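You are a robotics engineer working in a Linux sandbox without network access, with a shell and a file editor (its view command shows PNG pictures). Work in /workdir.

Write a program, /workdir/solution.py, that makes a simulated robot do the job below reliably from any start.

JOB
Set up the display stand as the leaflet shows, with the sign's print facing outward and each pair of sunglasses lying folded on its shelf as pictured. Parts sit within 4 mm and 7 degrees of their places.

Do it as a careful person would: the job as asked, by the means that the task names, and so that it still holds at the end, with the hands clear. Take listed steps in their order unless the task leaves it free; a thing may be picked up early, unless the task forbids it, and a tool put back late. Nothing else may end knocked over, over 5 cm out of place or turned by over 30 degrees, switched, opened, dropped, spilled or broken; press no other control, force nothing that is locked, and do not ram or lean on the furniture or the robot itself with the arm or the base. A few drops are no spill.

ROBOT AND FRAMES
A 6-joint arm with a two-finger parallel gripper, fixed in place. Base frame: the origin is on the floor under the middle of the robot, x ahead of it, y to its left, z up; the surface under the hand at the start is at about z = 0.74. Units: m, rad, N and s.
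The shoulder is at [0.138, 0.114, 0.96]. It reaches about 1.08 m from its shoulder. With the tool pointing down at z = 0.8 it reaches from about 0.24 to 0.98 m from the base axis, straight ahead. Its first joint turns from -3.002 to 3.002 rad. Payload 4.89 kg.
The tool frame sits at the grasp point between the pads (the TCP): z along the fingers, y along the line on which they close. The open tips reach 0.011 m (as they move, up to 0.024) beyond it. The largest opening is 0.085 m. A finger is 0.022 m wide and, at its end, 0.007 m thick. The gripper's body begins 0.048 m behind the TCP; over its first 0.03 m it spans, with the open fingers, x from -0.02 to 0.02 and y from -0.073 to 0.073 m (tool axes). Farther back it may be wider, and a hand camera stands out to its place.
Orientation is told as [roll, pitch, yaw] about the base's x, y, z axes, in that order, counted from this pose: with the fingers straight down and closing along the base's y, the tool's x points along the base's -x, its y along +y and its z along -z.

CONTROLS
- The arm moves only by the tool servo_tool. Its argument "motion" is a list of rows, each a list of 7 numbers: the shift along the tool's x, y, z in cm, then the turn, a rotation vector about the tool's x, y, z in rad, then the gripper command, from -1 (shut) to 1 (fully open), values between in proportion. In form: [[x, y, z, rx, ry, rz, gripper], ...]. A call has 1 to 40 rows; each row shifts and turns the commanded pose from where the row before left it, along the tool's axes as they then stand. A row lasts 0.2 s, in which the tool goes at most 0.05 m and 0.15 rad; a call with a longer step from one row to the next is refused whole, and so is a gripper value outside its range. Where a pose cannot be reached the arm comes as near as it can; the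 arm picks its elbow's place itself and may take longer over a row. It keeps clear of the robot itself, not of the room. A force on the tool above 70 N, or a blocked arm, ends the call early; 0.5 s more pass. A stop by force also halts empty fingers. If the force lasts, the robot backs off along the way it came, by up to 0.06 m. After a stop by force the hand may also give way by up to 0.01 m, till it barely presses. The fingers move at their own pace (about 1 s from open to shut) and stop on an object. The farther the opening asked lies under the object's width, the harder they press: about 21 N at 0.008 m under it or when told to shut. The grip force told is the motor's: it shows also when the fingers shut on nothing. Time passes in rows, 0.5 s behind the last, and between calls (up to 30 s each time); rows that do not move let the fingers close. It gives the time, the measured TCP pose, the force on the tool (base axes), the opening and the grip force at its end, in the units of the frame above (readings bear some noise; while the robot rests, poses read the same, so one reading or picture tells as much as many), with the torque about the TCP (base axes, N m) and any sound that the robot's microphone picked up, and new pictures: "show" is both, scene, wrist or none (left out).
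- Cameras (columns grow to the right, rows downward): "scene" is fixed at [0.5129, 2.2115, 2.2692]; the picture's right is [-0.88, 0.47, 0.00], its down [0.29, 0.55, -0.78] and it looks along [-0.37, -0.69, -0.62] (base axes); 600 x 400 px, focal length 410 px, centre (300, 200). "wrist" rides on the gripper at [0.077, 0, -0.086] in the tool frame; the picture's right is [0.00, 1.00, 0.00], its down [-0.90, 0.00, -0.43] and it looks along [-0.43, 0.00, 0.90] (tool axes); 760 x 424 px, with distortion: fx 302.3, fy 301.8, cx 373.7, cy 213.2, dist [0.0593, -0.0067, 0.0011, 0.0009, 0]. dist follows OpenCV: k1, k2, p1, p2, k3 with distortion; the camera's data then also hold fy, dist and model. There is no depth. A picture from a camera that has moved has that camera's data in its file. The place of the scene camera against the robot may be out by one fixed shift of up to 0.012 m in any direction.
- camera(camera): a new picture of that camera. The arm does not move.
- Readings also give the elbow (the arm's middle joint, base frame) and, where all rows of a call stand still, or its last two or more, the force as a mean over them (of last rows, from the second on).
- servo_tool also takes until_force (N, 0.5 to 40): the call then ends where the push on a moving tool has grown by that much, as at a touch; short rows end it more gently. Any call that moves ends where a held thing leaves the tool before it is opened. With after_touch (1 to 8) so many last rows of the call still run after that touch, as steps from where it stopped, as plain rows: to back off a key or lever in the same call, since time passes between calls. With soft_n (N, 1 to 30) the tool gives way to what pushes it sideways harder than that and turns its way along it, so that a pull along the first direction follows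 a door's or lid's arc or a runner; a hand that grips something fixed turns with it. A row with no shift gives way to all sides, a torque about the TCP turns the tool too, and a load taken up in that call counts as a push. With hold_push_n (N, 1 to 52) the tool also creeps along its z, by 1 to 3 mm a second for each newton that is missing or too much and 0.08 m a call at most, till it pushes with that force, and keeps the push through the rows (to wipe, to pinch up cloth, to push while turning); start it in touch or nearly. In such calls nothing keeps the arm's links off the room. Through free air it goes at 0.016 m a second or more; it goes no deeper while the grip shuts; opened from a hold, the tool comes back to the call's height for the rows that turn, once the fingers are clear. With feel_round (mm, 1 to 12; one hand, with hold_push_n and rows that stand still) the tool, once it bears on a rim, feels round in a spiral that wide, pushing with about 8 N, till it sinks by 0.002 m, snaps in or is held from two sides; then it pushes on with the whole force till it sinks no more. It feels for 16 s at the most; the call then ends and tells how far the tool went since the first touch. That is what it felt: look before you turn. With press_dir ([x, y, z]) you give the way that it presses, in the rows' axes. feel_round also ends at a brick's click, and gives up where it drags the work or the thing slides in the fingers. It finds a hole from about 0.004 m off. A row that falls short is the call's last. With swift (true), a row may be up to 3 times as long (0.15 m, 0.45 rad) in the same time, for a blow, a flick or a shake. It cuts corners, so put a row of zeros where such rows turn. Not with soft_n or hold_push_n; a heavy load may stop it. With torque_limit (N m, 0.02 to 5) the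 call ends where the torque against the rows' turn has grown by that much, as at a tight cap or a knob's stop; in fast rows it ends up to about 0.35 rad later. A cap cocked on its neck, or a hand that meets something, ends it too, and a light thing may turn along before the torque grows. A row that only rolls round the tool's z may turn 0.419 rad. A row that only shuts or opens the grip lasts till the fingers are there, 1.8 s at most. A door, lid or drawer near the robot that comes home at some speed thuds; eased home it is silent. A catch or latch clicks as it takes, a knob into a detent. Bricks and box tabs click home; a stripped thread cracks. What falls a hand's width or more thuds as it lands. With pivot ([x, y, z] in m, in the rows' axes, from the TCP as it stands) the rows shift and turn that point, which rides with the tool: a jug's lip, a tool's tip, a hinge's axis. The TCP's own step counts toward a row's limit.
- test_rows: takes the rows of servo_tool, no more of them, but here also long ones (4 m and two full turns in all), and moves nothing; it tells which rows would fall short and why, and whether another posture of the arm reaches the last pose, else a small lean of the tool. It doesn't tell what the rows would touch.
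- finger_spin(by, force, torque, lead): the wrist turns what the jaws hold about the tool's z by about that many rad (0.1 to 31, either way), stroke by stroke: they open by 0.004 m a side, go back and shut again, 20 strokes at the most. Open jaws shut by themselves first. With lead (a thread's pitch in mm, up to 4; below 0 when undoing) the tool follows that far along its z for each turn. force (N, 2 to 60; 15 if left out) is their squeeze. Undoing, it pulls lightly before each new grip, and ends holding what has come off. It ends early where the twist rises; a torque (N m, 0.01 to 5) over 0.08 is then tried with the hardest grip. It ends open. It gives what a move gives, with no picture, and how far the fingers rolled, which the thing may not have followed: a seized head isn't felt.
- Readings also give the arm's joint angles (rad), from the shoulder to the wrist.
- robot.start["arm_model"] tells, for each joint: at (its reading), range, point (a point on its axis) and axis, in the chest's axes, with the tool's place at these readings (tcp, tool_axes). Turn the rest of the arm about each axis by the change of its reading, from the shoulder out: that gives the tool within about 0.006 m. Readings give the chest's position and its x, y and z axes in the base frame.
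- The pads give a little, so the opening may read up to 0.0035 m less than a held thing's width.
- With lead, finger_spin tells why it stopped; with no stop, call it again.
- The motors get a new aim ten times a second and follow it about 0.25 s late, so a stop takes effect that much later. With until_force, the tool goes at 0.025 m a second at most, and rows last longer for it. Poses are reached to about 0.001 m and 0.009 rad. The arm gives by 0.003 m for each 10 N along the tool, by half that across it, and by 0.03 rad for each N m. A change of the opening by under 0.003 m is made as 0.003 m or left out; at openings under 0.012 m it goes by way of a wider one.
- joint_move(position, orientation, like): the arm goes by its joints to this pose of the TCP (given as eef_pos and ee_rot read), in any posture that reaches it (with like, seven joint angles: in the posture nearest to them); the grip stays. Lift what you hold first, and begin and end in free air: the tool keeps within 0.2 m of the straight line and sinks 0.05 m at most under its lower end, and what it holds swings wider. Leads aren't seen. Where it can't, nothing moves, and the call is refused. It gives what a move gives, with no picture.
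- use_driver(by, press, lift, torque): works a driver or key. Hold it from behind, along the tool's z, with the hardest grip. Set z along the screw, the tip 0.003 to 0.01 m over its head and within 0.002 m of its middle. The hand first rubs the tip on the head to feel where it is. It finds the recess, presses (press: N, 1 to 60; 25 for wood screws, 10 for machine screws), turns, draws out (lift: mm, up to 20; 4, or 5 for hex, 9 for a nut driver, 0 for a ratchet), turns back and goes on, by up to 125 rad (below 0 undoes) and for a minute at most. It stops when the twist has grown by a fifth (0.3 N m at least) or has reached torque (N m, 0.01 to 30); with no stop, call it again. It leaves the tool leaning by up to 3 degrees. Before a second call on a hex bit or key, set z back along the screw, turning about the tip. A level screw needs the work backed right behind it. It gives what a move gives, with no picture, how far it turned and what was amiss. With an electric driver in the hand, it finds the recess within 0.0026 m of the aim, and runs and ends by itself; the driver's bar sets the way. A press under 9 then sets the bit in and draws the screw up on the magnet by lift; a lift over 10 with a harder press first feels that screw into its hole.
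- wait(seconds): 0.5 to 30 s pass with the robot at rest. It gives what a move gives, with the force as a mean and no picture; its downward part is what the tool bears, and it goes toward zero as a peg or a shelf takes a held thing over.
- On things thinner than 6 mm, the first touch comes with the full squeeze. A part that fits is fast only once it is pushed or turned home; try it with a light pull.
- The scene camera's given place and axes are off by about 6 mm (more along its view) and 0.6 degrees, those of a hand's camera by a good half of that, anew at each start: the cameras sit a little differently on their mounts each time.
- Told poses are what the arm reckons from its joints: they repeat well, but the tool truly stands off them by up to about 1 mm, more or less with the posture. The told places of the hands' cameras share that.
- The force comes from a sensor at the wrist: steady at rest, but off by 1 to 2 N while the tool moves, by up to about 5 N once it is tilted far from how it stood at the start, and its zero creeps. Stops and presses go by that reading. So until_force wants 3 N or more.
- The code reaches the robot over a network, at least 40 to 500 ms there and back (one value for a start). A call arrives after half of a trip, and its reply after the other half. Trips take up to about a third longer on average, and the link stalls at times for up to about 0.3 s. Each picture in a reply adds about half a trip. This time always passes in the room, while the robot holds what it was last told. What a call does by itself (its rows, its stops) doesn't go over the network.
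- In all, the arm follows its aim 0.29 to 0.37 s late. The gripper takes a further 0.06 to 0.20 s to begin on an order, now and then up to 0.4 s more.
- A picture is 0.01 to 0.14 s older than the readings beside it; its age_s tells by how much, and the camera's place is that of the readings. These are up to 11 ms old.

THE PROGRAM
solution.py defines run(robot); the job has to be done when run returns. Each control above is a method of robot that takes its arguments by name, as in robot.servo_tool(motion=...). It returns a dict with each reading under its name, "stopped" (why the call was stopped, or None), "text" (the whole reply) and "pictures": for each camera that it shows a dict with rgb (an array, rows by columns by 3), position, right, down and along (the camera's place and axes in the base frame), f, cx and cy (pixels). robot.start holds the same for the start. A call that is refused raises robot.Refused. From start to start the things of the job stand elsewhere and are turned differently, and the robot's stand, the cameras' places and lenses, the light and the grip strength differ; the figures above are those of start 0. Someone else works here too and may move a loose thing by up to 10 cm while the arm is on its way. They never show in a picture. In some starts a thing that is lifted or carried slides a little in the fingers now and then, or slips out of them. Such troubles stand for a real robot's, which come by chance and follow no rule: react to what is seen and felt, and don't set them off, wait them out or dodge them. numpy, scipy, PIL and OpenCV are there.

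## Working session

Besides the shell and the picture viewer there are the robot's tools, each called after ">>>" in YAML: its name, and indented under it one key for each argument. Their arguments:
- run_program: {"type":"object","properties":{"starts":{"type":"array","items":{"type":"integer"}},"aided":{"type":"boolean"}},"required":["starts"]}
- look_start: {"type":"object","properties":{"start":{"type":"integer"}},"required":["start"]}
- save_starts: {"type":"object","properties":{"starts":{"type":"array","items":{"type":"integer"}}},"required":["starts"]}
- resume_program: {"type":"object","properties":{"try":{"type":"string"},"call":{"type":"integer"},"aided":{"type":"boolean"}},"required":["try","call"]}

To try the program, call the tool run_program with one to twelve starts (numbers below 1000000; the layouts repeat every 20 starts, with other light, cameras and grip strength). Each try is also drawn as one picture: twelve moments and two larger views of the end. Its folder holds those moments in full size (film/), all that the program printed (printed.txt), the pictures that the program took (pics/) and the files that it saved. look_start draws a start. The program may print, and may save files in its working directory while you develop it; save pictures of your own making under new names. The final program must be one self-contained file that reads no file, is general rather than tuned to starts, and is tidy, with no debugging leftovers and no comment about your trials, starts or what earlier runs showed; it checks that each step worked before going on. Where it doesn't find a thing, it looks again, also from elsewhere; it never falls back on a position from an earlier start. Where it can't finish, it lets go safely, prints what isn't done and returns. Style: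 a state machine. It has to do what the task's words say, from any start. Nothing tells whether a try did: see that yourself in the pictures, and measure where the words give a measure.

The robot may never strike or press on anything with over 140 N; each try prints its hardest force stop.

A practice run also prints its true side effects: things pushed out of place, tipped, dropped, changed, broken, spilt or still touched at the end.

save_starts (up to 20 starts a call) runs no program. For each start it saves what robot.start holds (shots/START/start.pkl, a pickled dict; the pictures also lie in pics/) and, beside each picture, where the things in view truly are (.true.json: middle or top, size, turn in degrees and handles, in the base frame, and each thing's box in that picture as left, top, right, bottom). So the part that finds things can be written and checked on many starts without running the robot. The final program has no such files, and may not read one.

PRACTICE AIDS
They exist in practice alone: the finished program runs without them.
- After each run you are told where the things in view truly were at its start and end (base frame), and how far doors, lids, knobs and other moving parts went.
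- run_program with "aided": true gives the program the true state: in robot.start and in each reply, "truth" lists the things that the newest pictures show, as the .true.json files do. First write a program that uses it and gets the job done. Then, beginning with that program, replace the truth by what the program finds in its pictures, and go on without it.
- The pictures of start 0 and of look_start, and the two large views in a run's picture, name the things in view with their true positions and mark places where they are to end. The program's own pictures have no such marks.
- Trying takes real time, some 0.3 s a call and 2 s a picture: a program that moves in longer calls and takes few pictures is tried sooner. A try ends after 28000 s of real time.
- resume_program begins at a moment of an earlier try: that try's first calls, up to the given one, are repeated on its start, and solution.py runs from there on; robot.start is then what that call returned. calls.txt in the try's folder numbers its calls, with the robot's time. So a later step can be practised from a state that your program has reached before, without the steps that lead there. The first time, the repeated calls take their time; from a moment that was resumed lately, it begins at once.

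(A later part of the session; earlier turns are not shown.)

```bash
cd /workdir && sed -n '/^# -* the job/,$p' solution.py | head -420; grep -n "^# ---" solution.py
```

```text
# ---------------------------------------------------------------- the job

class Hand:
    """The room that the hand takes at some opening, as points in the tool's frame."""

    def __init__(self, opening):
        self.fingers = np.concatenate([box.skin(5 * MM) for box in finger_boxes(opening) + [knuckle_box(opening)]])
        self.body = np.concatenate([box.skin(12 * MM) for box in BODY_BOXES])


def clearance(points, solids):
    """How far the points keep from the solids and the table."""
    near = [box for box in solids if box.distance(points[::1 + len(points) // 300]).min() < 0.08]
    return min([points[:, 2].min() - TABLE] + [box.distance(points).min() for box in near])


class Job:
    """The state machine: each state is a method that gives the next one."""

    def __init__(self, robot):
        self.arm = Arm(robot)
        self.base, self.leaflet = Base(), Leaflet()
        self.trays = [PostTray(), SampleTray()]
        self.posts = [Post(self.base, self.trays[0], size, length)
                      for size, length in (("short", 50), ("medium", 85), ("tall", 120))]
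        self.sign = Sign(self.base, self.trays[1])
        self.shelves = [Shelf(post) for post in self.posts]
        self.glasses = [Glasses(shelf, colour, model) for shelf, colour, model in zip(
            self.shelves, ("yellow", "teal", "pink"), (Glasses.SLIM, Glasses.BOLD, Glasses.SLIM))]
        self.parts = self.posts + [self.sign] + self.shelves + self.glasses
        self.part = self.grip = self.twin = self.hold = self.unladen = self.clearings = None
        self.views, self.snags = [], []
        self.tries, self.hands = Counter(), {}

    def run(self):
        state = self.find_base
        while state:
            try:
                state = state()
            except self.arm.robot.Refused:
                state = self.give_up if self.may_try("refused", 1) else None

    # ------------------------------------------------------------ book-keeping

    def may_try(self, step, limit):
        """Counts a try of a step for the present part, and tells whether it is within the limit."""
        self.tries[step, self.part] += 1
        return self.tries[step, self.part] <= limit

    def hand(self, opening):
        key = round(opening / MM)
        if key not in self.hands:
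            self.hands[key] = Hand(key * MM)
        return self.hands[key]

    def solids(self, *but):
        things = [self.base, self.leaflet] + self.trays + self.parts
        return [box for thing in things if thing not in but for box in thing.solids()]

    def columns(self, *but):
        """What is in the way of something that comes down from above."""
        return [box.column() for box in self.solids(self.leaflet, *but)] + self.leaflet.solids()

    def mounted(self):
        return [part for part in self.parts if part.holder is self.base]

    def due(self):
        """The part of the leaflet's next step."""
        return next((part for part in self.parts if part.holder is not self.base), None)

    def held(self):
        return next((part for part in self.parts if part.holder is self.arm), None)

    def load(self):
        """The held part's boxes in the tool's frame."""
        part = self.held()
        return [box.at(part.local) for box in part.boxes] if part else []

    def holding(self):
        """Whether the fingers stand at the part's width; a rough grip will do for setting it aside."""
        grip, opening = self.grip, self.arm.opening
        if grip.lands is None:
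            return -3.5 * MM < opening - grip.width < 2.5 * MM
        return 0.3 * grip.width < opening < grip.opening - 3 * MM

    def goal(self):
        return self.part.alike(self.part.seat())[self.twin]

    def seated(self, part, slack=1.0):
        """Whether a part lies in its place. It cannot lie lower, but glare can make it seem to."""
        if part.pose is None or part.support is not self.base and part.support.holder is not self.base:
            return False
        sunk = np.clip((part.seat() - part.pose)[2, 3], 0, 3 * MM)
        gaps = [gap(shifted(part.pose, UP * sunk), seat) for seat in part.alike(part.seat())]
        return any(distance < 3 * MM * slack and angle < 5 * DEG * slack for distance, angle in gaps)

    # ------------------------------------------------------------ planning and moving

    def bulk(self):
        """Points all over the hand and its load, in the tool's frame."""
        hand = self.hand(self.arm.opening)
        load = [box.grown(5 * MM).skin(6 * MM) for box in self.load()]
        return np.concatenate([hand.fingers[::3], hand.body] + load)

    def travel(self, target, speed=0.2):
        """Goes to a pose, up and over whatever is in the way."""
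        start, points, solids = self.arm.aim, self.bulk(), self.solids(self.held())
        height = max(start[2, 3], target[2, 3])
        while True:
            rise, over = (shifted(pose, UP * (height - pose[2, 3])) for pose in (start, target))
            swept = [carry(self.arm.confined(pose), points) for pose in between(rise, over, np.linspace(0, 1, 14))]
            room = min(min(clearance(some, solids), some[:, 2].min() - BASE_TOP) for some in swept)
            if height > 1.15 or room > 0.012:
                break
            height += 0.01
        corners = [pose for pose in (rise, over) if min(gap(pose, start)[0], gap(pose, target)[0]) > 2 * MM]
        return self.arm.move(*corners, target, speed=speed)

    def cost(self, pose, opening, columns):
        """How awkward it is to come straight down to a tool pose; from 20 on it cannot be done."""
        hand, twist, lean, joints = self.hand(opening), posture(pose)[1], np.pi - slant(pose), wrist(pose)[1]
        if (abs(twist) > WRIST_RANGE - 0.5 * lean or lean > 68 * DEG or self.arm.confined(pose) is not pose
                or np.linalg.norm(joints[:, :2], axis=1).min() < BODY_RADIUS or clearance(joints, columns) < 0.06):
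            return 100.0
        room = min(clearance(carry(pose, hand.fingers), columns), clearance(carry(pose, hand.body), columns) - 4 * MM)
        return np.interp(room / MM, (-20, -2.5, 0, 5), (60, 20, 3, 0)) + 0.2 * abs(twist)

    def plan(self, part, pose, *but):
        """The cost of the best grip on a part in this pose, that grip, and the seat's twin that goes with it."""
        around, beside = self.columns(part, *but) + self.snags, self.columns(part, part.support, *but)
        way, best = part.way(pose), (np.inf, None, 0)
        for grip in sorted(way.grips, key=lambda grip: grip.cost):
            if grip.cost >= best[0]:
                break
            no_headway = 4 * min(self.tries["put aside", part], 2) * (grip.lands == way.roll)
            cost, places = grip.cost + no_headway + self.cost(pose @ grip.pose, grip.opening, around), [0]
            if cost < best[0] and grip.lands is None and part is self.due():
                places = [self.cost(seat @ grip.pose, grip.release, beside) for seat in part.alike(part.seat())]
            if cost + min(places) < best[0]:
                best = cost + min(places), grip, int(np.argmin(places))
        return best

    def neighbours(self):
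        """The loose shelves and sunglasses round the place where the part last was, the nearest first."""
        distances = {other: gap(other.pose, self.part.last)[0] for other in self.shelves + self.glasses
                     if other is not self.part and other.holder is None and other.pose is not None}
        return [other for other in sorted(distances, key=distances.get) if distances[other] < 0.16]

    def blocker(self, cost):
        """The neighbour that does most to make the part's best grip so costly, if any."""
        part, near = self.part, self.neighbours()
        costs = [self.plan(part, part.pose, other)[0] + 0.2 * self.plan(other, other.pose)[0] for other in near]
        return near[np.argmin(costs)] if near and min(costs) < cost - 3 else None

    def in_the_open(self, part):
        """Whether a part lies on the table or a tray, with room all round to fall over."""
        lowest = part.heights(part.pose)[0]
        points = np.concatenate([box.grown(0.035).skin(0.01) for box in part.solids()])
        points = points[points[:, 2] > lowest + 4 * MM]
        return lowest < TRAY_FLOOR + 4 * MM and clearance(points, self.columns(part)) > 0

    def way_out(self):
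        """The shortest level shift that brings the held part out from under whatever hangs over it."""
        load = np.concatenate([box.grown(-MM).skin(6 * MM) for box in self.part.solids()])
        fingers = carry(self.arm.pose, self.hand(self.arm.opening).fingers)
        solids = self.solids(self.part, self.leaflet)
        over = [box.column() for box in solids if box.corners()[:, 2].min() > load[:, 2].mean()]
        ways = [turn(z=angle * DEG)[:, 0] for angle in range(0, 360, 15)] if clearance(load, over) < 0 else []
        tight = min(0.0, clearance(load, solids)) - MM
        for distance in np.arange(0.008, 0.15, 0.008):
            ways = [way for way in ways if clearance(fingers + way * distance, solids) > 0
                    and clearance(load + way * distance, solids) > tight]
            for way in ways:
                if clearance(load + way * distance, over) > 3 * MM:
                    return way * distance
        return np.zeros(3)

    def plan_landing(self):
        """A rest for the held part on a bare patch of the table, where it is easy to leave and to take again."""
        part, grip, solids = self.part, self.grip, self.columns(self.part)
        places, room = self.clearings
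        room = np.min([room] + [box.distance(places) for box in solids], 0)
        far = np.maximum(np.abs(np.linalg.norm(places[:, :2], axis=1) - 0.6) - 0.14, 0)
        far += 0.6 * np.maximum(np.abs(heading(places.T)) - 65 * DEG, 0)
        flaws = 100 * (0.12 - np.minimum(room, 0.12)) + 50 * far + 3 * np.linalg.norm(places - part.pose[:3, 3], axis=1)
        best, choice = np.inf, None
        for _ in range(10):
            place, flaw = places[flaws.argmin()], flaws.min()
            if flaw > best - 3:
                break
            flaws[np.linalg.norm(places - place, axis=1) < 0.08] += 100
            for rest in part.lying(TABLE, 360, 20, turn(x=(grip.lands or 0) * DEG)):
                rest = shifted(rest, place * [1, 1, 0])
                cost = flaw + max(self.cost(pose, grip.release, solids) for pose in grip.landing(rest, part.local)[::4])
                if cost < best:
                    best, choice = min((best, choice), (cost + self.plan(part, rest)[0], rest), key=lambda c: c[0])
        return choice

    def set_down(self):
        """Leaves the held part on a bare patch of the table."""
        arm, part = self.arm, self.part
        rest = self.plan_landing()
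        path = self.grip.landing(rest, part.local)
        self.travel(shifted(path[0], UP * 0.035), speed=0.15)
        if self.holding():
            arm.move(shifted(path[0], -UP * 0.015), speed=0.012, until_force=3.5)
        if self.holding() and len(path) > 1:
            offsets = np.linspace(arm.pose[2, 3] - path[0][2, 3], 0, len(path))
            arm.move(*[shifted(pose, UP * up) for pose, up in zip(path, offsets)][1:], speed=0.025, until_force=15)
        part.put(part.pose if not self.holding() else rest)
        arm.set_opening(self.grip.release)
        arm.rise(0.05, speed=0.05)

    # ------------------------------------------------------------ looking

    def look(self):
        return self.arm.look(self.load())

    def view_from(self, pose):
        """A picture from this pose, or from as near it as the hand has room and reach."""
        points, solids = self.bulk(), self.solids(self.held())
        pose = self.arm.confined(pose)
        while clearance(carry(pose, points), solids) < 8 * MM and pose[2, 3] < 1.15:
            pose = self.arm.confined(shifted(pose, UP * 0.01))
        self.travel(pose)
        return self.look()

    def overlook(self, side, radius):
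        """A picture from high over a place on the table."""
        return self.view_from(viewpoint(turn(z=side) @ [radius, 0, TABLE], 0.49, side, 15 * DEG))

    def sweep(self):
        """Pictures of the table on both sides of the base."""
        sides = heading(self.base.pose[:3, 3]) + np.linspace(-40, 40, 7) * DEG
        return [self.overlook(side, radius) for side, radius in zip(sides, (0.68, 0.57) * 4)]

    def look_round(self, spot, distance=0.32):
        """Pictures of one place from four sides."""
        return [self.view_from(viewpoint(spot, distance, heading(spot) + yaw * DEG, tilt * DEG))
                for yaw, tilt in ((80, 22), (0, 25), (0, 0), (-80, 22))]

    def refit(self, part, views, leeway, pose=None, **options):
        """Fits a part; others may hide its edges, and so may the block that a post or the sign stands in."""
        pose, held = part.pose if pose is None else pose, part.holder is self.arm
        blocks = [box.grown(1.5 * MM) for box in self.solids(part, self.base, self.leaflet, self.held(), *self.trays)]
        if part.tray and not held and slant(pose) < 20 * DEG:
            foot, grounds = np.array([*pose[:2, 3], TRAY_FLOOR]), self.base.solids() + part.tray.solids()
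            if part.tray.pose is None or min(box.distance(foot) for box in grounds) < MM:
                blocks.append(Box([-0.06, -0.06, 0], [0.06, 0.06, BASE_TOP + MM], frame(foot * [1, 1, 0])))
        way = part if held else part.way(pose)
        fit = fit_pose(way.edges, pose, views, leeway, blocks, way.screens, held=held, **options)
        fit.quality, fit.latest = min(fit.quality / way.par, 1), min(fit.latest / way.par, 1)
        return fit

    def refit_loose(self, part, views, pose=None, share=1.0):
        """Fits a loose part with a share of its play; it is taken to lie flat unless it plainly leans."""
        pose = part.pose if pose is None else pose
        way = part.way(pose)
        leans = pose[2, :3] @ way.lean[2] < np.cos(3 * DEG)
        play = np.maximum(way.play, leans * np.array([0, 0, 3, 5, 5, 0])) * share
        rolls = (0, -30, 30) if part in self.posts and way is not part else (0,)
        fit = max((self.refit(part, views, play, pose @ frame(rot=turn(z=roll * DEG)), axes=pose[:3, :3] @ way.lean.T)
                   for roll in rolls), key=lambda fit: fit.quality)
        lean = np.cross(fit.pose[:3, :3] @ way.lean[2], UP)
        if 0.01 * DEG < np.linalg.norm(lean) < 10 * DEG:
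            flat = self.refit(part, views, play * (0.5, 0.5, 0.5, 0, 0, 0.5), swung(fit.pose, fit.pose[:3, 3], lean))
            fit = flat if np.linalg.norm(lean) < 3 * DEG or flat.quality > fit.quality - 0.08 else fit
        fit.pose = part.corrected(min(part.alike(fit.pose), key=lambda twin: gap(pose, twin)[1]), views)
        return fit

    def confirmed(self, fit):
        """Whether the last picture bears out a fit of the part; less will do where it fell short time after time."""
        return fit.latest >= self.part.way(fit.pose).proof * (1 - 0.08 * min(self.tries["faint", self.part], 4))

    def refit_held(self, view):
        """Finds how the part lies between the fingers; it is taken to have slid only where the picture says so.

        A post shows too few ends for that, so its slide is left to the touch on the base.
        """
        part, tool = self.part, self.arm.pose
        options = {"axes": tool[:3, :3], "about": carry(tool, UP * 5 * MM)}
        fit = self.refit(part, [view], part.slack, tool @ self.hold, **options)
        if fit.quality < 0.8 and part not in self.posts:
            slim = part is self.sign
            starts = [shifted(tool @ frame(rot=turn(y=pitch * DEG)) @ self.hold, -UP * drop * MM)
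                      for drop in (0, 10, 20) for pitch in ((0,) if slim else (0, -10, 10, -20, 20))]
            leeway = np.maximum(part.slack, (0, 0, 5, 0, 0, 0) if slim else (3, 0, 5, 0, 6, 0))
            slid = max((self.refit(part, [view], leeway, pose, **options) for pose in starts), key=lambda f: f.quality)
            if slid.quality > max(fit.quality + 0.15, 0.7):
                fit, self.hold = slid, inverse(tool) @ slid.pose
        if fit.quality > 0.5:
            part.put(fit.pose, self.arm)
        return fit.quality > part.proof - 0.1

    def refit_stand(self, views, pose=None, leeway=(3, 3, 0.3, 0, 0, 2)):
        """Fits the base together with what is mounted on it."""
        base, mounted = self.base, self.mounted()
        edges = sum((part.edges.at(part.local) for part in mounted), base.edges)
        own = [box.at(part.local) for part in mounted for box in part.boxes[:1 if part in self.glasses else None]]
        own = [box.grown(-0.7 * MM) for box in own + base.boxes]
        blocks = [box.grown(2 * MM) for box in self.solids(base, self.leaflet, self.held(), *self.trays, *mounted)]
        for edges in (edges, base.edges):
            fit = fit_pose(edges, base.pose if pose is None else pose, views, leeway, blocks, own)
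            if fit.quality > (0.5 if gap(fit.pose, base.pose)[0] < 2 * MM else 0.65):
                base.put(fit.pose)
                return True
        return False

    def locate_stand(self, views):
        """Fits the stand where it was, or else where these views show it."""
        if self.refit_stand(views):
            return True
        marks = self.base.marks + [(part.marks[0][0], carry(part.local, part.marks[0][1])) for part in self.mounted()]
        places = Chart(views, self.base.pose[:3, 3], 0.2, 4 * MM).search(marks, self.base.rests, 4)
        return any(self.refit_stand(views, pose, (6, 6, 0.5, 0, 0, 4)) for _, pose in places)

    def locate_leaflet(self, views, poses):
        """Takes the pose whose outline fits, or else the first one."""
        fit = max((self.refit(self.leaflet, views, (8, 8, 2, 0, 0, 2), pose) for pose in poses),
                  key=lambda fit: fit.quality * min(fit.shown, 0.25))
        self.leaflet.put(fit.pose if fit.quality > 0.5 else poses[0])

    def locate_tray(self, tray, views):
        """Fits a tray where it was, or else round a part that stands in it."""
        fit = Fit(None) if tray.pose is None else self.refit(tray, views, (2, 2, 0.3, 0, 0, 1))
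        for part in self.parts:
            doubted = fit.quality < 0.6 and (tray.pose is None or fit.shown > 0.3)
            if doubted and part.tray is tray and part.holder is None and part.pose is not None:
                place = part.pose[:3, 3] * [1, 1, 0] + UP * (TABLE + part.home[2, 3])
                poses = [frame(place, turn(z=angle * DEG)) @ inverse(part.home) for angle in range(0, 360, 10)]
                fit = max((self.refit(tray, views[:7], (2, 2, 0.3, 0, 0, 3), pose, about=place) for pose in poses),
                          key=lambda fit: fit.quality * min(fit.shown, 0.5))
        if fit.quality >= (0.35 if tray.pose is None else 0.6) and fit.shown > 0.15:
            tray.put(fit.pose)

    def guesses(self, part):
        """How a loose part may lie, in rounds from likely to odd: as laid out, flat on something, leaning."""
        yield [(part, part.rests, (1.2, 1.2, 0.2, 0, 0, 1))]
        floors = [TRAY_FLOOR + 12 * MM, TABLE + 3 * MM, BASE_TOP]
        floors += [shelf.heights(shelf.pose)[1] for shelf in self.shelves if shelf.holder is self.base]
        ways = [part, *part.falls]
        yield [(way, [rest for floor in floors for rest in part.lying(floor, 360, 6, way.lean)], 1.2) for way in ways]
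        leans = [turn(*axis * angle * DEG) for axis in np.eye(3)[:2] for angle in (-40, -25, -12, 12, 25, 40)]
        yield [(way, [rest for lean in leans for floor in floors[1:] for rest in
                      part.lying(floor, 360, 8, lean @ way.lean)], 1.5) for way in ways]

    def locate(self, part, chart):
        """Searches a chart for a loose part, which is likelier near its last place and may lie in any way."""
        alike = [box for other in self.parts if type(other) is type(part) in (Post, Shelf) for box in other.solids()]
        known = self.solids(self.leaflet) + [box.at(self.leaflet.pose) for box in self.leaflet.strips]
        chart.ignore([(box.corners()[:, 2].max(), box) for box in known] + [(2, box.grown(2 * MM)) for box in alike])

        def merit(fit):
            far = 0 if part.last is None else ramp(gap(fit.pose, part.last)[0], 0.12, 0.4)
            within = 0.28 < np.linalg.norm(fit.pose[:2, 3]) < 1.02
            core = carry(fit.pose, part.boxes[0].grown(-2 * MM).skin(6 * MM))
            apart = sum((box.distance(core) < 0).mean() for box in alike) < 0.3
            return chart.rate(part.way(fit.pose).marks, fit.pose) * fit.quality * (1 - 0.25 * far) * within * apart

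        best, found, expected = 0.35 if self.tries["seek", part] or self.tries["search", part] else 0.45, None, []
        if self.tries["insert", part]:
            expected = [(part.seat(), 0.62 - 0.04 * min(self.tries["search", part], 4))]
        elif not self.tries["bring", part] and part.tray and part.tray.pose is not None:
            expected = [(part.tray.pose @ part.home, 0.5)]
        for pose, proof in expected:
            fit = self.refit_loose(part, chart.views, pose, 0.6)
            best, found = (max(fit.quality, 0.62), fit) if fit.quality > proof else (best, None)
        for number, guesses in enumerate(self.guesses(part)):
            if found and number and not self.tries["approach", part] or best > 0.68 and number > 1:
                break
            for way, rests, share in guesses:
                for score, pose in chart.search(way.marks, rests, 4):
                    for angle in ((0, 30, 60) if way in self.posts else (0,)) if score > max(best - 0.1, 0.52) else ():
                        fit = self.refit_loose(part, chart.views, pose @ frame(rot=turn(z=angle * DEG)), share)
                        if merit(fit) > best + 0.015 * number:
                            best, found = merit(fit), fit
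        if found:
            part.put(found.pose)

    def take_stock(self, chart):
        """Finds the loose parts that a chart covers or that are missing, and then the trays."""
        loose = [part for part in self.glasses + self.shelves + [self.sign] + self.posts[::-1]
                 if part.holder is None and (part.last is None or chart.covers(part.last))]
        for part in loose:
            if part.pose is not None:
                fit = self.refit_loose(part, chart.views)
                part.put(fit.pose if fit.quality > 0.65 else part.pose if fit.shown < 0.3 else None)
        for part in loose:
            if part.pose is None:
                self.locate(part, chart)
            if part.tray and part.tray.pose is None:
                self.locate_tray(part.tray, chart.views)
                if part.pose is not None:
                    part.put(part.corrected(part.pose, chart.views))
        for tray in self.trays:
            if tray.pose is not None and chart.covers(tray.pose, 0.1):
                self.locate_tray(tray, chart.views)

    # ------------------------------------------------------------ states: getting to know the table

    def find_base(self):
        """Looks down on the table ahead and to both sides until the base shows."""
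        base, ahead, views = self.base, heading(self.arm.pose[:3, 3]), []
        self.arm.rise(max(0.0, 1.1 - self.arm.pose[2, 3]))
        for radius, sides in ((0.57, (0, -40, 40)), (0.72, (0, -40, 40)), (0.57, (70, -70))):
            for side in sides:
                views.append(self.overlook(ahead + side * DEG, radius))
                self.arm.camera.balance(views)
                chart = Chart(views[-1:], views[-1].eye, 0.55, 4 * MM)
                for _, pose in chart.search(base.marks, base.rests, 4):
                    fit = self.refit(base, chart.views, (10, 10, 6, 0.5, 0.5, 4), pose)
                    if fit.quality > 0.8 and fit.shown > 0.5:
                        base.put(fit.pose)
                        return self.learn_camera
        return self.give_up

    def learn_camera(self):
        """Surveys the table, then learns the camera's seat from views all round the base."""
        if not self.may_try("learn", 3):
            return self.give_up
16:# ---------------------------------------------------------------- geometry
133:# ---------------------------------------------------------------- the hand
170:# ---------------------------------------------------------------- pictures
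302:# ---------------------------------------------------------------- fitting outlines
499:# ---------------------------------------------------------------- searching for things
580:# ---------------------------------------------------------------- the parts
1054:# ---------------------------------------------------------------- the arm
1194:# ---------------------------------------------------------------- the job
```

```bash
cd /workdir && python3 - <<'E'
import cv2,numpy as np
n=[42,45,50,57,59,62,64,68,71,73,87,89,91,94,97,100,102,106,109,111]
ims=[]
for k in n:
    im=cv2.resize(cv2.imread(f'runs/067_start217/pics/{k:03d}_wrist.png'),(380,212),interpolation=cv2.INTER_AREA)
    cv2.putText(im,str(k),(5,20),0,.7,(0,0,255),2);ims.append(im)
cv2.imwrite('dev/a.png',np.vstack([np.hstack(ims[i:i+4]) for i in range(0,20,4)]))
E
sed -n '/def learn_camera/,$p' solution.py
```

```text
    def learn_camera(self):
        """Surveys the table, then learns the camera's seat from views all round the base."""
        if not self.may_try("learn", 3):
            return self.give_up
        camera, base = self.arm.camera, self.base
        camera.mount = CAMERA_MOUNT
        views = self.sweep()
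        camera.balance(views)
        chart = Chart(views, base.pose[:3, 3], 0.55, 4 * MM)
        self.locate_leaflet(views, [pose for _, pose in chart.search(self.leaflet.marks, self.leaflet.rests, 4)])
        base.put(chart.search(base.marks, base.rests, 1)[0][1])
        top = carry(base.pose, UP * base.TOP * MM)
        for yaw, tilt, distance in ((90, 25, 0.27), (0, 30, 0.25), (0, 0, 0.3), (-90, 25, 0.27), (-160, 10, 0.27)):
            views.append(self.view_from(viewpoint(top, distance, heading(top) + yaw * DEG, tilt * DEG)))
        fits = [self.refit(base, [view], (10, 10, 6, 0.5, 0.5, 4)) for view in views]
        good = [i for i, fit in enumerate(fits) if fit.quality > 0.7 and fit.shown > 0.4]
        if len(views) - 5 not in good[-5:-4]:
            return self.learn_camera
        fit = calibrate(camera, base.edges, [views[i] for i in good], [fits[i].pose for i in good])
        if fit.quality < 0.7:
            return self.learn_camera
        base.put(fit.pose)
        self.locate_leaflet(views, [self.leaflet.pose])
        chart = Chart(views, base.pose[:3, 3], 0.55, 4 * MM)
        self.clearings = chart.clearings(TABLE)
        self.take_stock(chart)
        places, room = self.clearings
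        middles = [thing.pose[:2, 3] for thing in [base] + self.parts if thing.pose is not None]
        self.arm.keep_within([places[room > 0.012, :2]], middles + [np.zeros(2)], 0.29)
        return self.choose

    def survey(self):
        """Looks over the whole table again."""
        self.arm.set_opening(MAX_OPENING)
        views = self.sweep()
        self.locate_stand(views)
        self.take_stock(Chart(views, self.base.pose[:3, 3], 0.55, 4 * MM))
        return self.choose

    def seek(self):
        """Looks for the part round the place where it last was."""
        if not self.may_try("seek", 12):
            return self.give_up
        spot = np.array([*self.part.last[:2, 3], BASE_TOP])
        self.snags = []
        self.travel(shifted(self.arm.aim, UP * 0.04))
        self.arm.set_opening(MAX_OPENING)
        views = self.look_round(spot)
        self.part.put(None)
        if gap(frame(spot), self.base.pose)[0] < 0.2:
            self.locate_stand(views)
        self.take_stock(Chart(views, spot, 0.16, 3 * MM))
        return self.choose

    def scour(self):
        """Looks for the part from close over the trays, where the hand's shadow also takes off glare."""
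        self.arm.set_opening(MAX_OPENING)
        for tray in self.trays:
            if tray.pose is not None and self.part.pose is None:
                spot = np.array([*tray.pose[:2, 3], BASE_TOP])
                self.part.last = None
                self.take_stock(Chart(self.look_round(spot, 0.25), spot, 0.16, 3 * MM))
        return self.choose

    def uncover(self):
        """Turns to the nearest loose thing under which the part may lie, to take it away."""
        near = self.neighbours()
        if not near:
            return self.choose
        self.part = near[0]
        return self.approach

    # ------------------------------------------------------------ states: one part after the other

    def choose(self):
        """Takes up the leaflet's next step."""
        for part in self.parts:
            if part.holder is None and self.seated(part, 1 + 0.3 * (self.tries["insert", part] > 2)):
                part.put(part.pose, self.base)
        part = self.due()
        if part is not self.part:
            self.part, self.snags = part, []
        if part is None:
            return self.inspect
        if part in self.shelves and not self.tries["approach", part]:
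            self.deal_shelves()
        if part.pose is not None:
            return self.approach
        if not self.may_try("search", 9):
            return self.give_up
        steps = (self.survey, self.scour) if part.last is None else (self.seek, self.survey, self.uncover, self.scour)
        return steps[self.tries["search", part] % len(steps)]

    def deal_shelves(self):
        """The shelves are all alike: the next one is the one that is easiest to take."""
        waiting = [shelf for shelf in self.shelves if shelf.holder is None]
        found = [shelf.pose for shelf in waiting if shelf.pose is not None]

        def deal(first):
            for shelf, pose in zip(waiting, found[first:] + found[:first] + [None] * len(waiting)):
                shelf.put(pose)
            return self.plan(self.part, self.part.pose)[0]

        if found:
            deal(min(range(len(found)), key=deal))

    def approach(self):
        """Looks at the part from one side of its grip and from just above it."""
        if not self.may_try("approach", 16):
            return self.give_up
        part = self.part
        cost, self.grip, self.twin = self.plan(part, part.pose)
        if part.way(part.pose).on_edge and (
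                self.in_the_open(part) or self.tries["nudge", part] < self.tries["put aside", part] + 2 * (cost > 20)):
            return self.nudge
        if cost > 16 and part is self.due() and self.may_try("clear", 6):
            self.part = self.blocker(cost) or part
            if self.part is not part:
                return self.approach
        if cost > 20 + 5 * min(self.tries["hemmed in", part], 3):
            return self.seek if self.may_try("hemmed in", 4) else self.give_up
        self.arm.set_opening(self.grip.opening)
        self.views = []
        for aside, above, share in ((0.06, 0.06, (1, 1, 0.2, 0.2, 0.2, 1)), (0, 0.012, 1)):
            pick = part.pose @ self.grip.pose
            tips = carry(pick, self.hand(self.grip.opening).fingers)[:, 2].min()
            lift, solids, points = part.heights(part.pose)[1] + above - tips, self.solids(), self.bulk()
            beside = [pick @ frame([0, side, -lift]) for side in (aside, -aside)]
            poses = beside if aside else [shifted(pick, UP * lift)]
            pose = max(poses, key=lambda pose: clearance(carry(pose, points), solids))
            self.views.append(self.view_from(pose))
            fit = self.refit_loose(part, self.views, share=share)
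            if not self.confirmed(fit):
                self.tries["faint", part] += 1
                return self.seek
            turned = gap(part.pose, fit.pose)[1]
            part.put(fit.pose)
            if turned > 25 * DEG:
                return self.approach
        return self.grasp

    def grasp(self):
        """Comes down round the part, shuts the fingers and lifts it out."""
        arm, part, grip = self.arm, self.part, self.grip
        pick, unladen = part.pose @ grip.pose, arm.weight
        above = shifted(pick, UP * (arm.aim[2, 3] - pick[2, 3]))
        if not arm.move(above, pick, speed=0.025, until_force=5) and gap(arm.pose, pick)[0] > 2.5 * MM:
            return self.back_off
        self.views.append(self.look())
        fit = self.refit_loose(part, self.views, share=0.4)
        if not self.confirmed(fit):
            fit = self.refit_loose(part, self.views)
        self.unladen = max(unladen, arm.weight)
        if not self.confirmed(fit) or gap(part.pose, fit.pose)[1] > 25 * DEG:
            self.tries["faint", part] += 1
            return self.back_off
        part.put(fit.pose)
        distance, angle = gap(pick, part.pose @ grip.pose)
        if distance > 0.7 * MM or angle > DEG:
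            arm.move(part.pose @ grip.pose, speed=0.02, until_force=5)
        arm.set_opening(0)
        if not self.holding():
            arm.set_opening(grip.opening)
            return self.back_off
        self.hold = grip.squared(inverse(arm.pose) @ part.pose)
        return self.lift

    def lift(self):
        """Lifts the part out, unless it pulls on something."""
        arm, part, start = self.arm, self.part, self.arm.aim
        part.put(arm.pose @ self.hold, arm)
        for height, speed in ((6 * MM, 0.02), (0.028, 0.04)):
            arm.rise(height, speed=speed)
            if not self.holding():
                return self.lost
            if arm.weight - self.unladen > 3.2:
                arm.move(shifted(arm.aim, UP * (start[2, 3] - arm.aim[2, 3])), speed=0.02, until_force=12)
                part.put(part.pose)
                arm.set_opening(self.grip.opening)
                return self.seek
            aside = self.way_out()
            if aside.any():
                arm.move(shifted(arm.aim, aside), speed=0.02, until_force=6)
        if self.grip.lands is not None or part is not self.due():
            return self.put_aside
        return self.bring if self.refit_held(self.look()) or not self.may_try("doubt", 1) else self.put_aside

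    def back_off(self):
        """Leaves a grip that did not work, and keeps the fingertips away from that place."""
        arm = self.arm
        self.snags += [Box(tip.low + UP * 0.035, tip.high, arm.pose).column()
                       for tip in finger_boxes(arm.opening)[::4]]
        arm.rise(0.05, speed=0.05)
        return self.approach

    def bring(self):
        """Carries the part to just beside its seat and looks at both."""
        if not self.may_try("bring", 14):
            return self.give_up
        part = self.part
        stand, goal = self.base.pose, self.goal()
        aside = unit((goal @ inverse(part.local))[:3, 0] * [1, 1, 0]) * -0.016
        arrived = self.travel(shifted(goal, UP * (part.depth + 0.025) + aside) @ inverse(part.local), speed=0.15)
        if not self.holding():
            return self.lost
        if not arrived:
            self.arm.rise(0.04)
            return self.find_stand
        view = self.look()
        if not self.refit_held(view) and self.may_try("doubt", 2):
            return self.put_aside
        view.load = [box.at(view.tool).grown(2 * MM) for box in self.load()]
        if not self.refit_stand([view]) and self.may_try("find stand", 2):
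            return self.find_stand
        if gap(stand, self.base.pose)[0] > 4 * MM:
            return self.bring
        return self.touch_down if part.support is self.base else self.insert

    def find_stand(self):
        """Looks for the stand from farther away, with the part still in the hand."""
        views = self.look_round(self.base.pose[:3, 3], 0.42)
        if not self.holding():
            return self.lost
        return self.bring if self.locate_stand(views) else self.put_aside

    def touch_down(self):
        """Stands a post or the sign on the base: the touch tells how far it sticks out, the picture how it leans."""
        arm, part = self.arm, self.part
        top = self.base.heights(self.base.pose)[1]
        arm.rise(top - part.heights(part.pose)[0] - 0.015, speed=0.012, until_force=4)
        if not self.holding():
            return self.lost
        view = self.look()
        touching = shifted(part.pose, UP * (top - part.heights(part.pose)[0]))
        fit = self.refit(part, [view], (0.5, 0.5, 0.3, 0.5, 1.5, 1), touching,
                         axes=view.tool[:3, :3], about=carry(view.tool, UP * 5 * MM))
        part.put(fit.pose if fit.quality > 0.6 else touching, arm)
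        self.hold = part.local
        self.refit_stand([view])
        arm.rise(4 * MM, speed=0.02)
        return self.insert

    def insert(self):
        """Lowers the part into its seat by feel."""
        arm, part = self.arm, self.part
        if not self.may_try("insert", 8):
            return self.give_up
        home = self.goal() @ inverse(part.local)
        over = shifted(home, UP * (part.depth + 4 * MM))
        arm.move(shifted(over, UP * max(0.0, arm.aim[2, 3] - over[2, 3])), over, speed=0.025, until_force=6)
        short, felt = np.inf, not part.depth
        for _ in range(6):
            before = short
            beyond, force = (6 * MM, 9) if part.depth else (0.5 * MM, 4)
            arm.move(shifted(home, -UP * beyond), speed=0.008, until_force=force)
            if not self.holding():
                return self.lost
            short = arm.pose[2, 3] - home[2, 3]
            if short < 2.5 * MM or before - short < MM and (felt or short < part.depth / 2):
                break
            if before - short < MM:
                felt = True
                arm.send([np.zeros(6)] * 4, hold_push_n=10, feel_round=3, press_dir=(-arm.aim[2, :3]).tolist())
                home[:2, 3] = arm.pose[:2, 3]
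        missed = short < -4.5 * MM and not arm.reading["stopped"]
        if short < max(part.depth / 2, 6 * MM) and not missed:
            return self.release
        arm.rise(0.025, speed=0.04)
        return self.bring if self.tries["insert", part] % 2 else self.put_aside

    def release(self):
        """Lets go, draws back and looks at how the part sits."""
        arm, part = self.arm, self.part
        part.put(part.pose)
        arm.set_opening(self.grip.release)
        arm.rise(0.085)
        view = self.look()
        self.refit_stand([view])
        goal = self.goal()
        if isinstance(part, Post):
            foot = carry(goal, UP * (10 - part.top) * MM)
            fit = self.refit(part, [view], (0.3, 0.3, 1, 1.5, 1.5, 2), goal, about=foot)
        else:
            fit = self.refit(part, [view], (2, 2, 1, 1.5, 1.5, 2), goal)
        part.put(fit.pose)
        return self.choose if fit.quality > 0.65 and self.seated(part) else self.seek

    # ------------------------------------------------------------ states: mishaps and the end

    def lost(self):
        """The part has left the fingers."""
        self.part.put(frame([*self.part.pose[:2, 3], TABLE], self.part.pose[:3, :3]))
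        return self.seek

    def put_aside(self):
        """Sets the held part down to take it afresh; a fallen one is turned towards upright on the way."""
        self.tries["put aside", self.part] += 1
        self.set_down()
        return self.seek

    def nudge(self):
        """Tips a part that stands on its edge: pushes its top towards its underside, and follows it down."""
        arm, part, opening = self.arm, self.part, 0.06
        self.tries["nudge", part] += 1
        corners = np.concatenate([box.corners() for box in part.solids()])
        way = -unit(part.pose[:3, 2] * [1, 1, 0])
        along = (corners - part.pose[:3, 3]) @ way
        middle = part.pose[:3, 3] * [1, 1, 0] + UP * (corners[:, 2].max() + tip_reach(opening))
        rot = min((turn(z=heading(side * way)) @ FINGERS_DOWN for side in (1, -1)),
                  key=lambda rot: abs(posture(frame(middle, rot))[1]))
        start = frame(middle + way * (along.min() - 0.018) - UP * 5 * MM, rot)
        end = frame(middle + way * (along.max() + 0.018) - UP * 0.018, rot)
        self.travel(shifted(start, UP * 0.04))
        arm.set_opening(opening)
        arm.move(start, end, speed=0.02, until_force=6)
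        return self.seek

    def inspect(self):
        """Looks the finished stand over; whatever is not in its place is taken up again."""
        self.arm.set_opening(MAX_OPENING)
        views = self.look_round(self.base.pose[:3, 3] + UP * 0.07)
        self.locate_stand(views)
        for part in self.shelves + self.glasses:
            fit = self.refit(part, views, (2, 2, 0.1, 0.1, 0.1, 2))
            part.put(fit.pose, self.base)
            if fit.quality < 0.5 or not self.seated(part, 1.3):
                self.part = part
                part.put(part.pose)
                return self.seek
        return self.park

    def give_up(self):
        if self.held():
            self.set_down()
        print("Not done:", ", ".join(part.name for part in self.parts if part.holder is not self.base))
        return self.park

    def park(self):
        """Lifts the hand clear of everything."""
        self.arm.rise(max(0.0, 1.05 - self.arm.aim[2, 3]))


def run(robot):
    Job(robot).run()
```

View /workdir/dev/a.png

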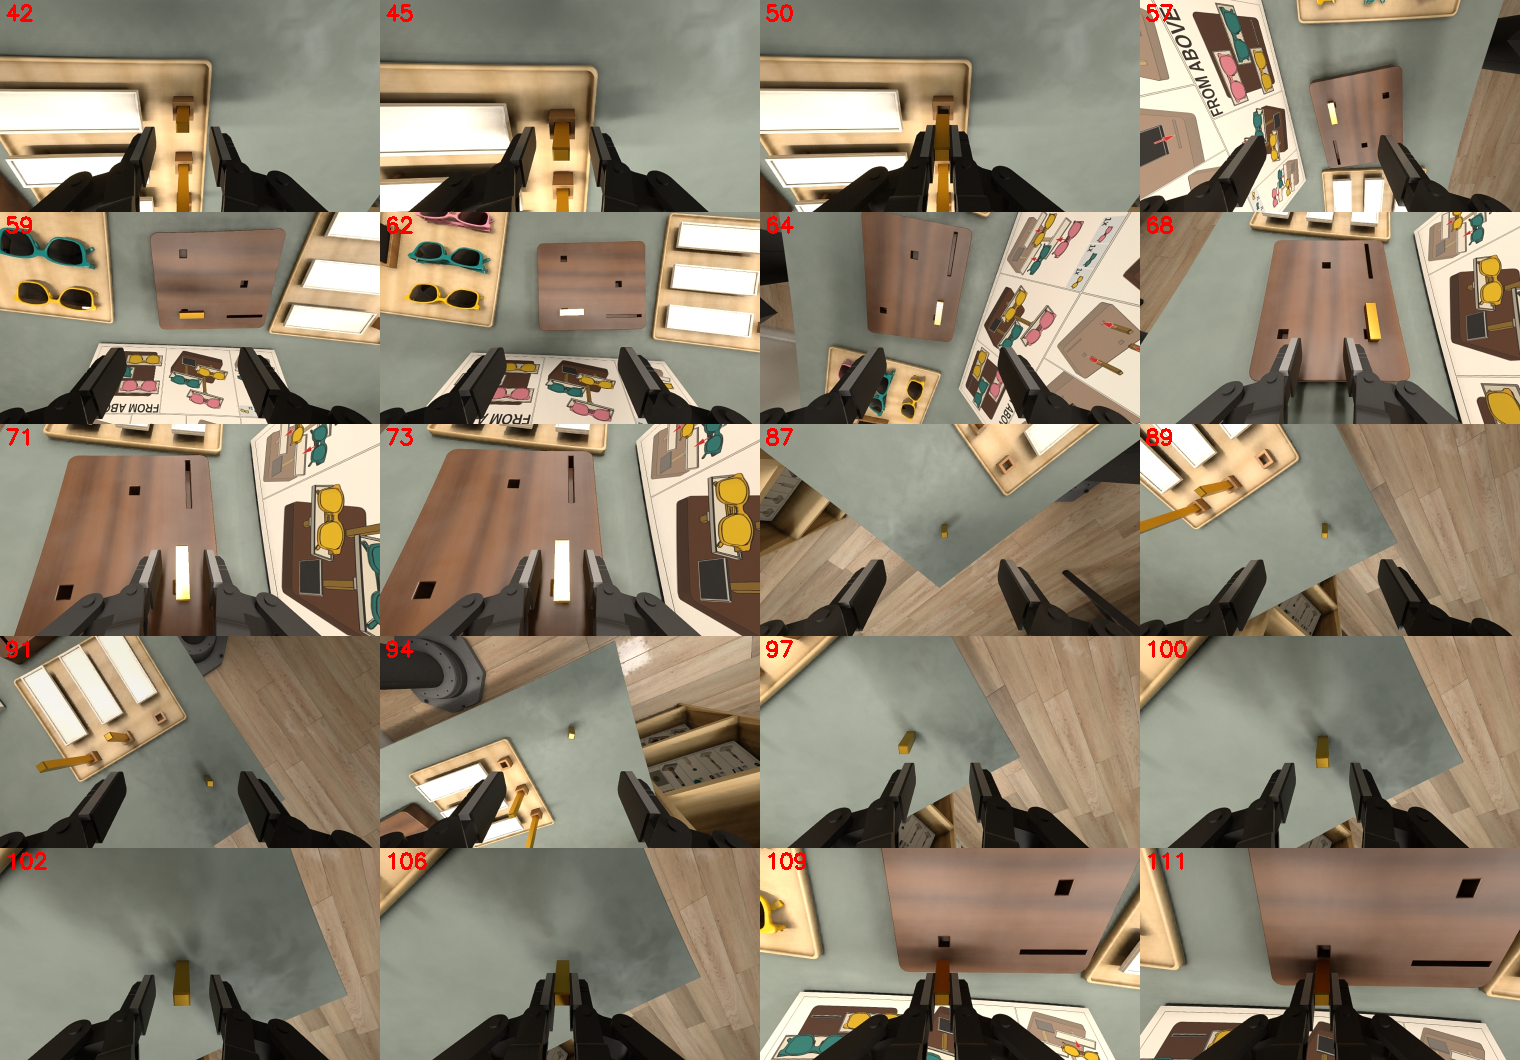

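```bash
cd /workdir && cp solution.py dev/final_067.py && sed -n '1054,1193p' solution.py && grep -n "#" solution.py | grep -v "# ---"
```

```text
# ---------------------------------------------------------------- the arm

SHOULDER = np.array([0.06, 0.0, 0.96])
PAN_LIMIT = -1.84
WRIST_RANGE = 2.95
FULL_STRETCH = 0.8
BODY_RADIUS = 0.15


def wrist(pose):
    """The first joint's angle at a tool pose, and the middles of the wrist's joints, from the forearm on."""
    last = carry(pose, -UP * 0.242)
    pan = heading(last - SHOULDER) - np.arcsin(min(1.0, 0.134 / np.hypot(*(last - SHOULDER)[:2])))
    side = np.array([-np.sin(pan), np.cos(pan), 0])
    middle = last - 0.1 * unit(np.cross(pose[:3, 2], side))
    return pan, np.array([middle - 0.134 * side, middle, last])


def posture(pose):
    """The first and the last joint's angle at a tool pose, and how far upper arm and forearm stretch for it."""
    pan, (first, middle, last) = wrist(pose)
    link = last - middle
    return pan, np.arctan2(pose[:3, 1] @ link, -pose[:3, 0] @ link), np.linalg.norm(first - SHOULDER)


def tool_angles(pose):
    """Roll, pitch and yaw of a tool pose, the yaw counted on the side that the wrist can reach."""
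    angles = Rotation.from_matrix(pose[:3, :3] @ FINGERS_DOWN).as_euler("xyz")
    pan, twist, _ = posture(pose)
    angles[2] = pan - twist + wrap(angles[2] - pan + twist)
    return angles


def between(start, end, shares):
    """Tool poses at these shares of the straight way from one pose to another."""
    first, last = tool_angles(start), tool_angles(end)
    return [frame(start[:3, 3] + (end - start)[:3, 3] * share,
                  Rotation.from_euler("xyz", first + (last - first) * share).as_matrix() @ FINGERS_DOWN)
            for share in shares]


def viewpoint(target, distance, yaw, tilt):
    """The tool pose from which the camera looks at a point, tilted so far from straight down."""
    rot = turn(z=yaw) @ turn(y=25.4 * DEG - tilt) @ FINGERS_DOWN
    return frame(target - rot @ carry(CAMERA_MOUNT, UP * distance), rot)


class Arm:
    """Moves the tool. Rows add up on the commanded pose, which the rounded readings only scatter about."""

    def __init__(self, robot):
        self.robot, self.reading = robot, robot.start
        self.camera = Camera()
        self.command = 1.0
        self.aim, self.samples = self.pose, 1
        self.keep_within([], [np.zeros(2)], 2.0)

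    @property
    def pose(self):
        return tool_pose(self.reading)

    @property
    def opening(self):
        return min(self.reading["grip_width"], MAX_OPENING)

    @property
    def weight(self):
        return -self.reading["ft_force"][2]

    def keep_within(self, places, middles, radius):
        """Takes it that walls may stand anywhere outside these places and the circles round these middles."""
        angles = np.arange(0, 360, 15) * DEG
        circle = radius * np.stack([np.cos(angles), np.sin(angles)], 1)
        self.walls = ConvexHull(np.concatenate([*places, *(middle + circle for middle in middles)])).equations

    def confined(self, pose):
        """The pose, drawn away from the robot's body, from the walls and from full stretch as far as needed."""
        for _ in range(6):
            pan, _, stretch = posture(pose)
            points = np.concatenate([wrist(pose)[1], carry(pose, [[0, 0, 0], [0.04, 0, -0.1]])])
            depths = (points[:, :2] @ self.walls[:, :2].T + self.walls[:, 2]).max(0) + 0.1
            if pan > PAN_LIMIT and stretch < FULL_STRETCH and depths.max() < 0:
                break
            pose = shifted(pose, -max(0.0, depths.max()) * np.array([*self.walls[depths.argmax(), :2], 0]))
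            pose = shifted(pose, -max(0.0, stretch - FULL_STRETCH) * unit(pose[:3, 3] * [1, 1, 0]))
            pose = swung(pose, SHOULDER, UP * max(0.0, PAN_LIMIT - pan))
        return pose

    def send(self, rows, **options):
        """Runs rows of shifts (m) and turns; tells whether they ran to their end."""
        for first in range(0, len(rows), 40):
            some = np.array(rows[first:first + 40], float)
            motion = [[*(row[:3] * 100).tolist(), *row[3:].tolist(), self.command] for row in some]
            self.reading = self.robot.servo_tool(motion=motion, **options)
            for row in some:
                self.aim = self.aim @ frame(row[:3], turn(*row[3:]))
            done = not self.reading["stopped"] and "out of reach" not in self.reading["text"]
            distance, angle = gap(self.aim, self.pose)
            if not done or distance > 3 * MM or angle > 1.2 * DEG:
                self.aim, self.samples = self.pose, 1
            elif some.any():
                self.samples = min(self.samples + 1, 4)
                off = inverse(self.aim) @ self.pose
                self.aim = self.aim @ frame(off[:3, 3] / self.samples, turn(*rotvec(off[:3, :3]) / self.samples))
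            if not done:
                return False
        return True

    def move(self, *poses, speed=0.2, **options):
        """Goes through the poses in straight lines, easing in and out of each."""
        rows, here = [], self.aim
        for pose in poses:
            eighths = between(here, pose, np.linspace(0, 1, 9))
            distance, angle = 8 * np.max([gap(a, b) for a, b in zip(eighths, eighths[1:])], 0)
            steps = max(distance / (0.2 * speed), angle / 0.14)
            pace = np.ones(max(1, int(np.ceil(steps))))
            if steps > 1 and speed > 0.05:
                pace = np.concatenate([[0.3, 0.7], pace[1:], [0.7, 0.3]])
            for ahead in map(self.confined, between(here, pose, np.cumsum(pace) / pace.sum())):
                count = int(np.max(np.divide(gap(here, ahead), (0.046, 0.145)))) + 1
                for there in between(here, ahead, np.arange(1, count + 1) / count):
                    step = inverse(here) @ there
                    rows.append([*step[:3, 3], *rotvec(step[:3, :3])])
                    here = there
        return self.send(rows, **options)

    def rise(self, height, speed=0.1, **options):
        return self.move(shifted(self.aim, UP * height), speed=speed, **options)

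    def set_opening(self, width):
        command = float(np.clip(2 * width / MAX_OPENING - 1, -1, 1))
        if command != self.command:
            self.command = command
            self.send([np.zeros(6)])

    def look(self, load):
        self.send([np.zeros(6)], show="wrist")
        return View(self.camera, self.reading, load)
```

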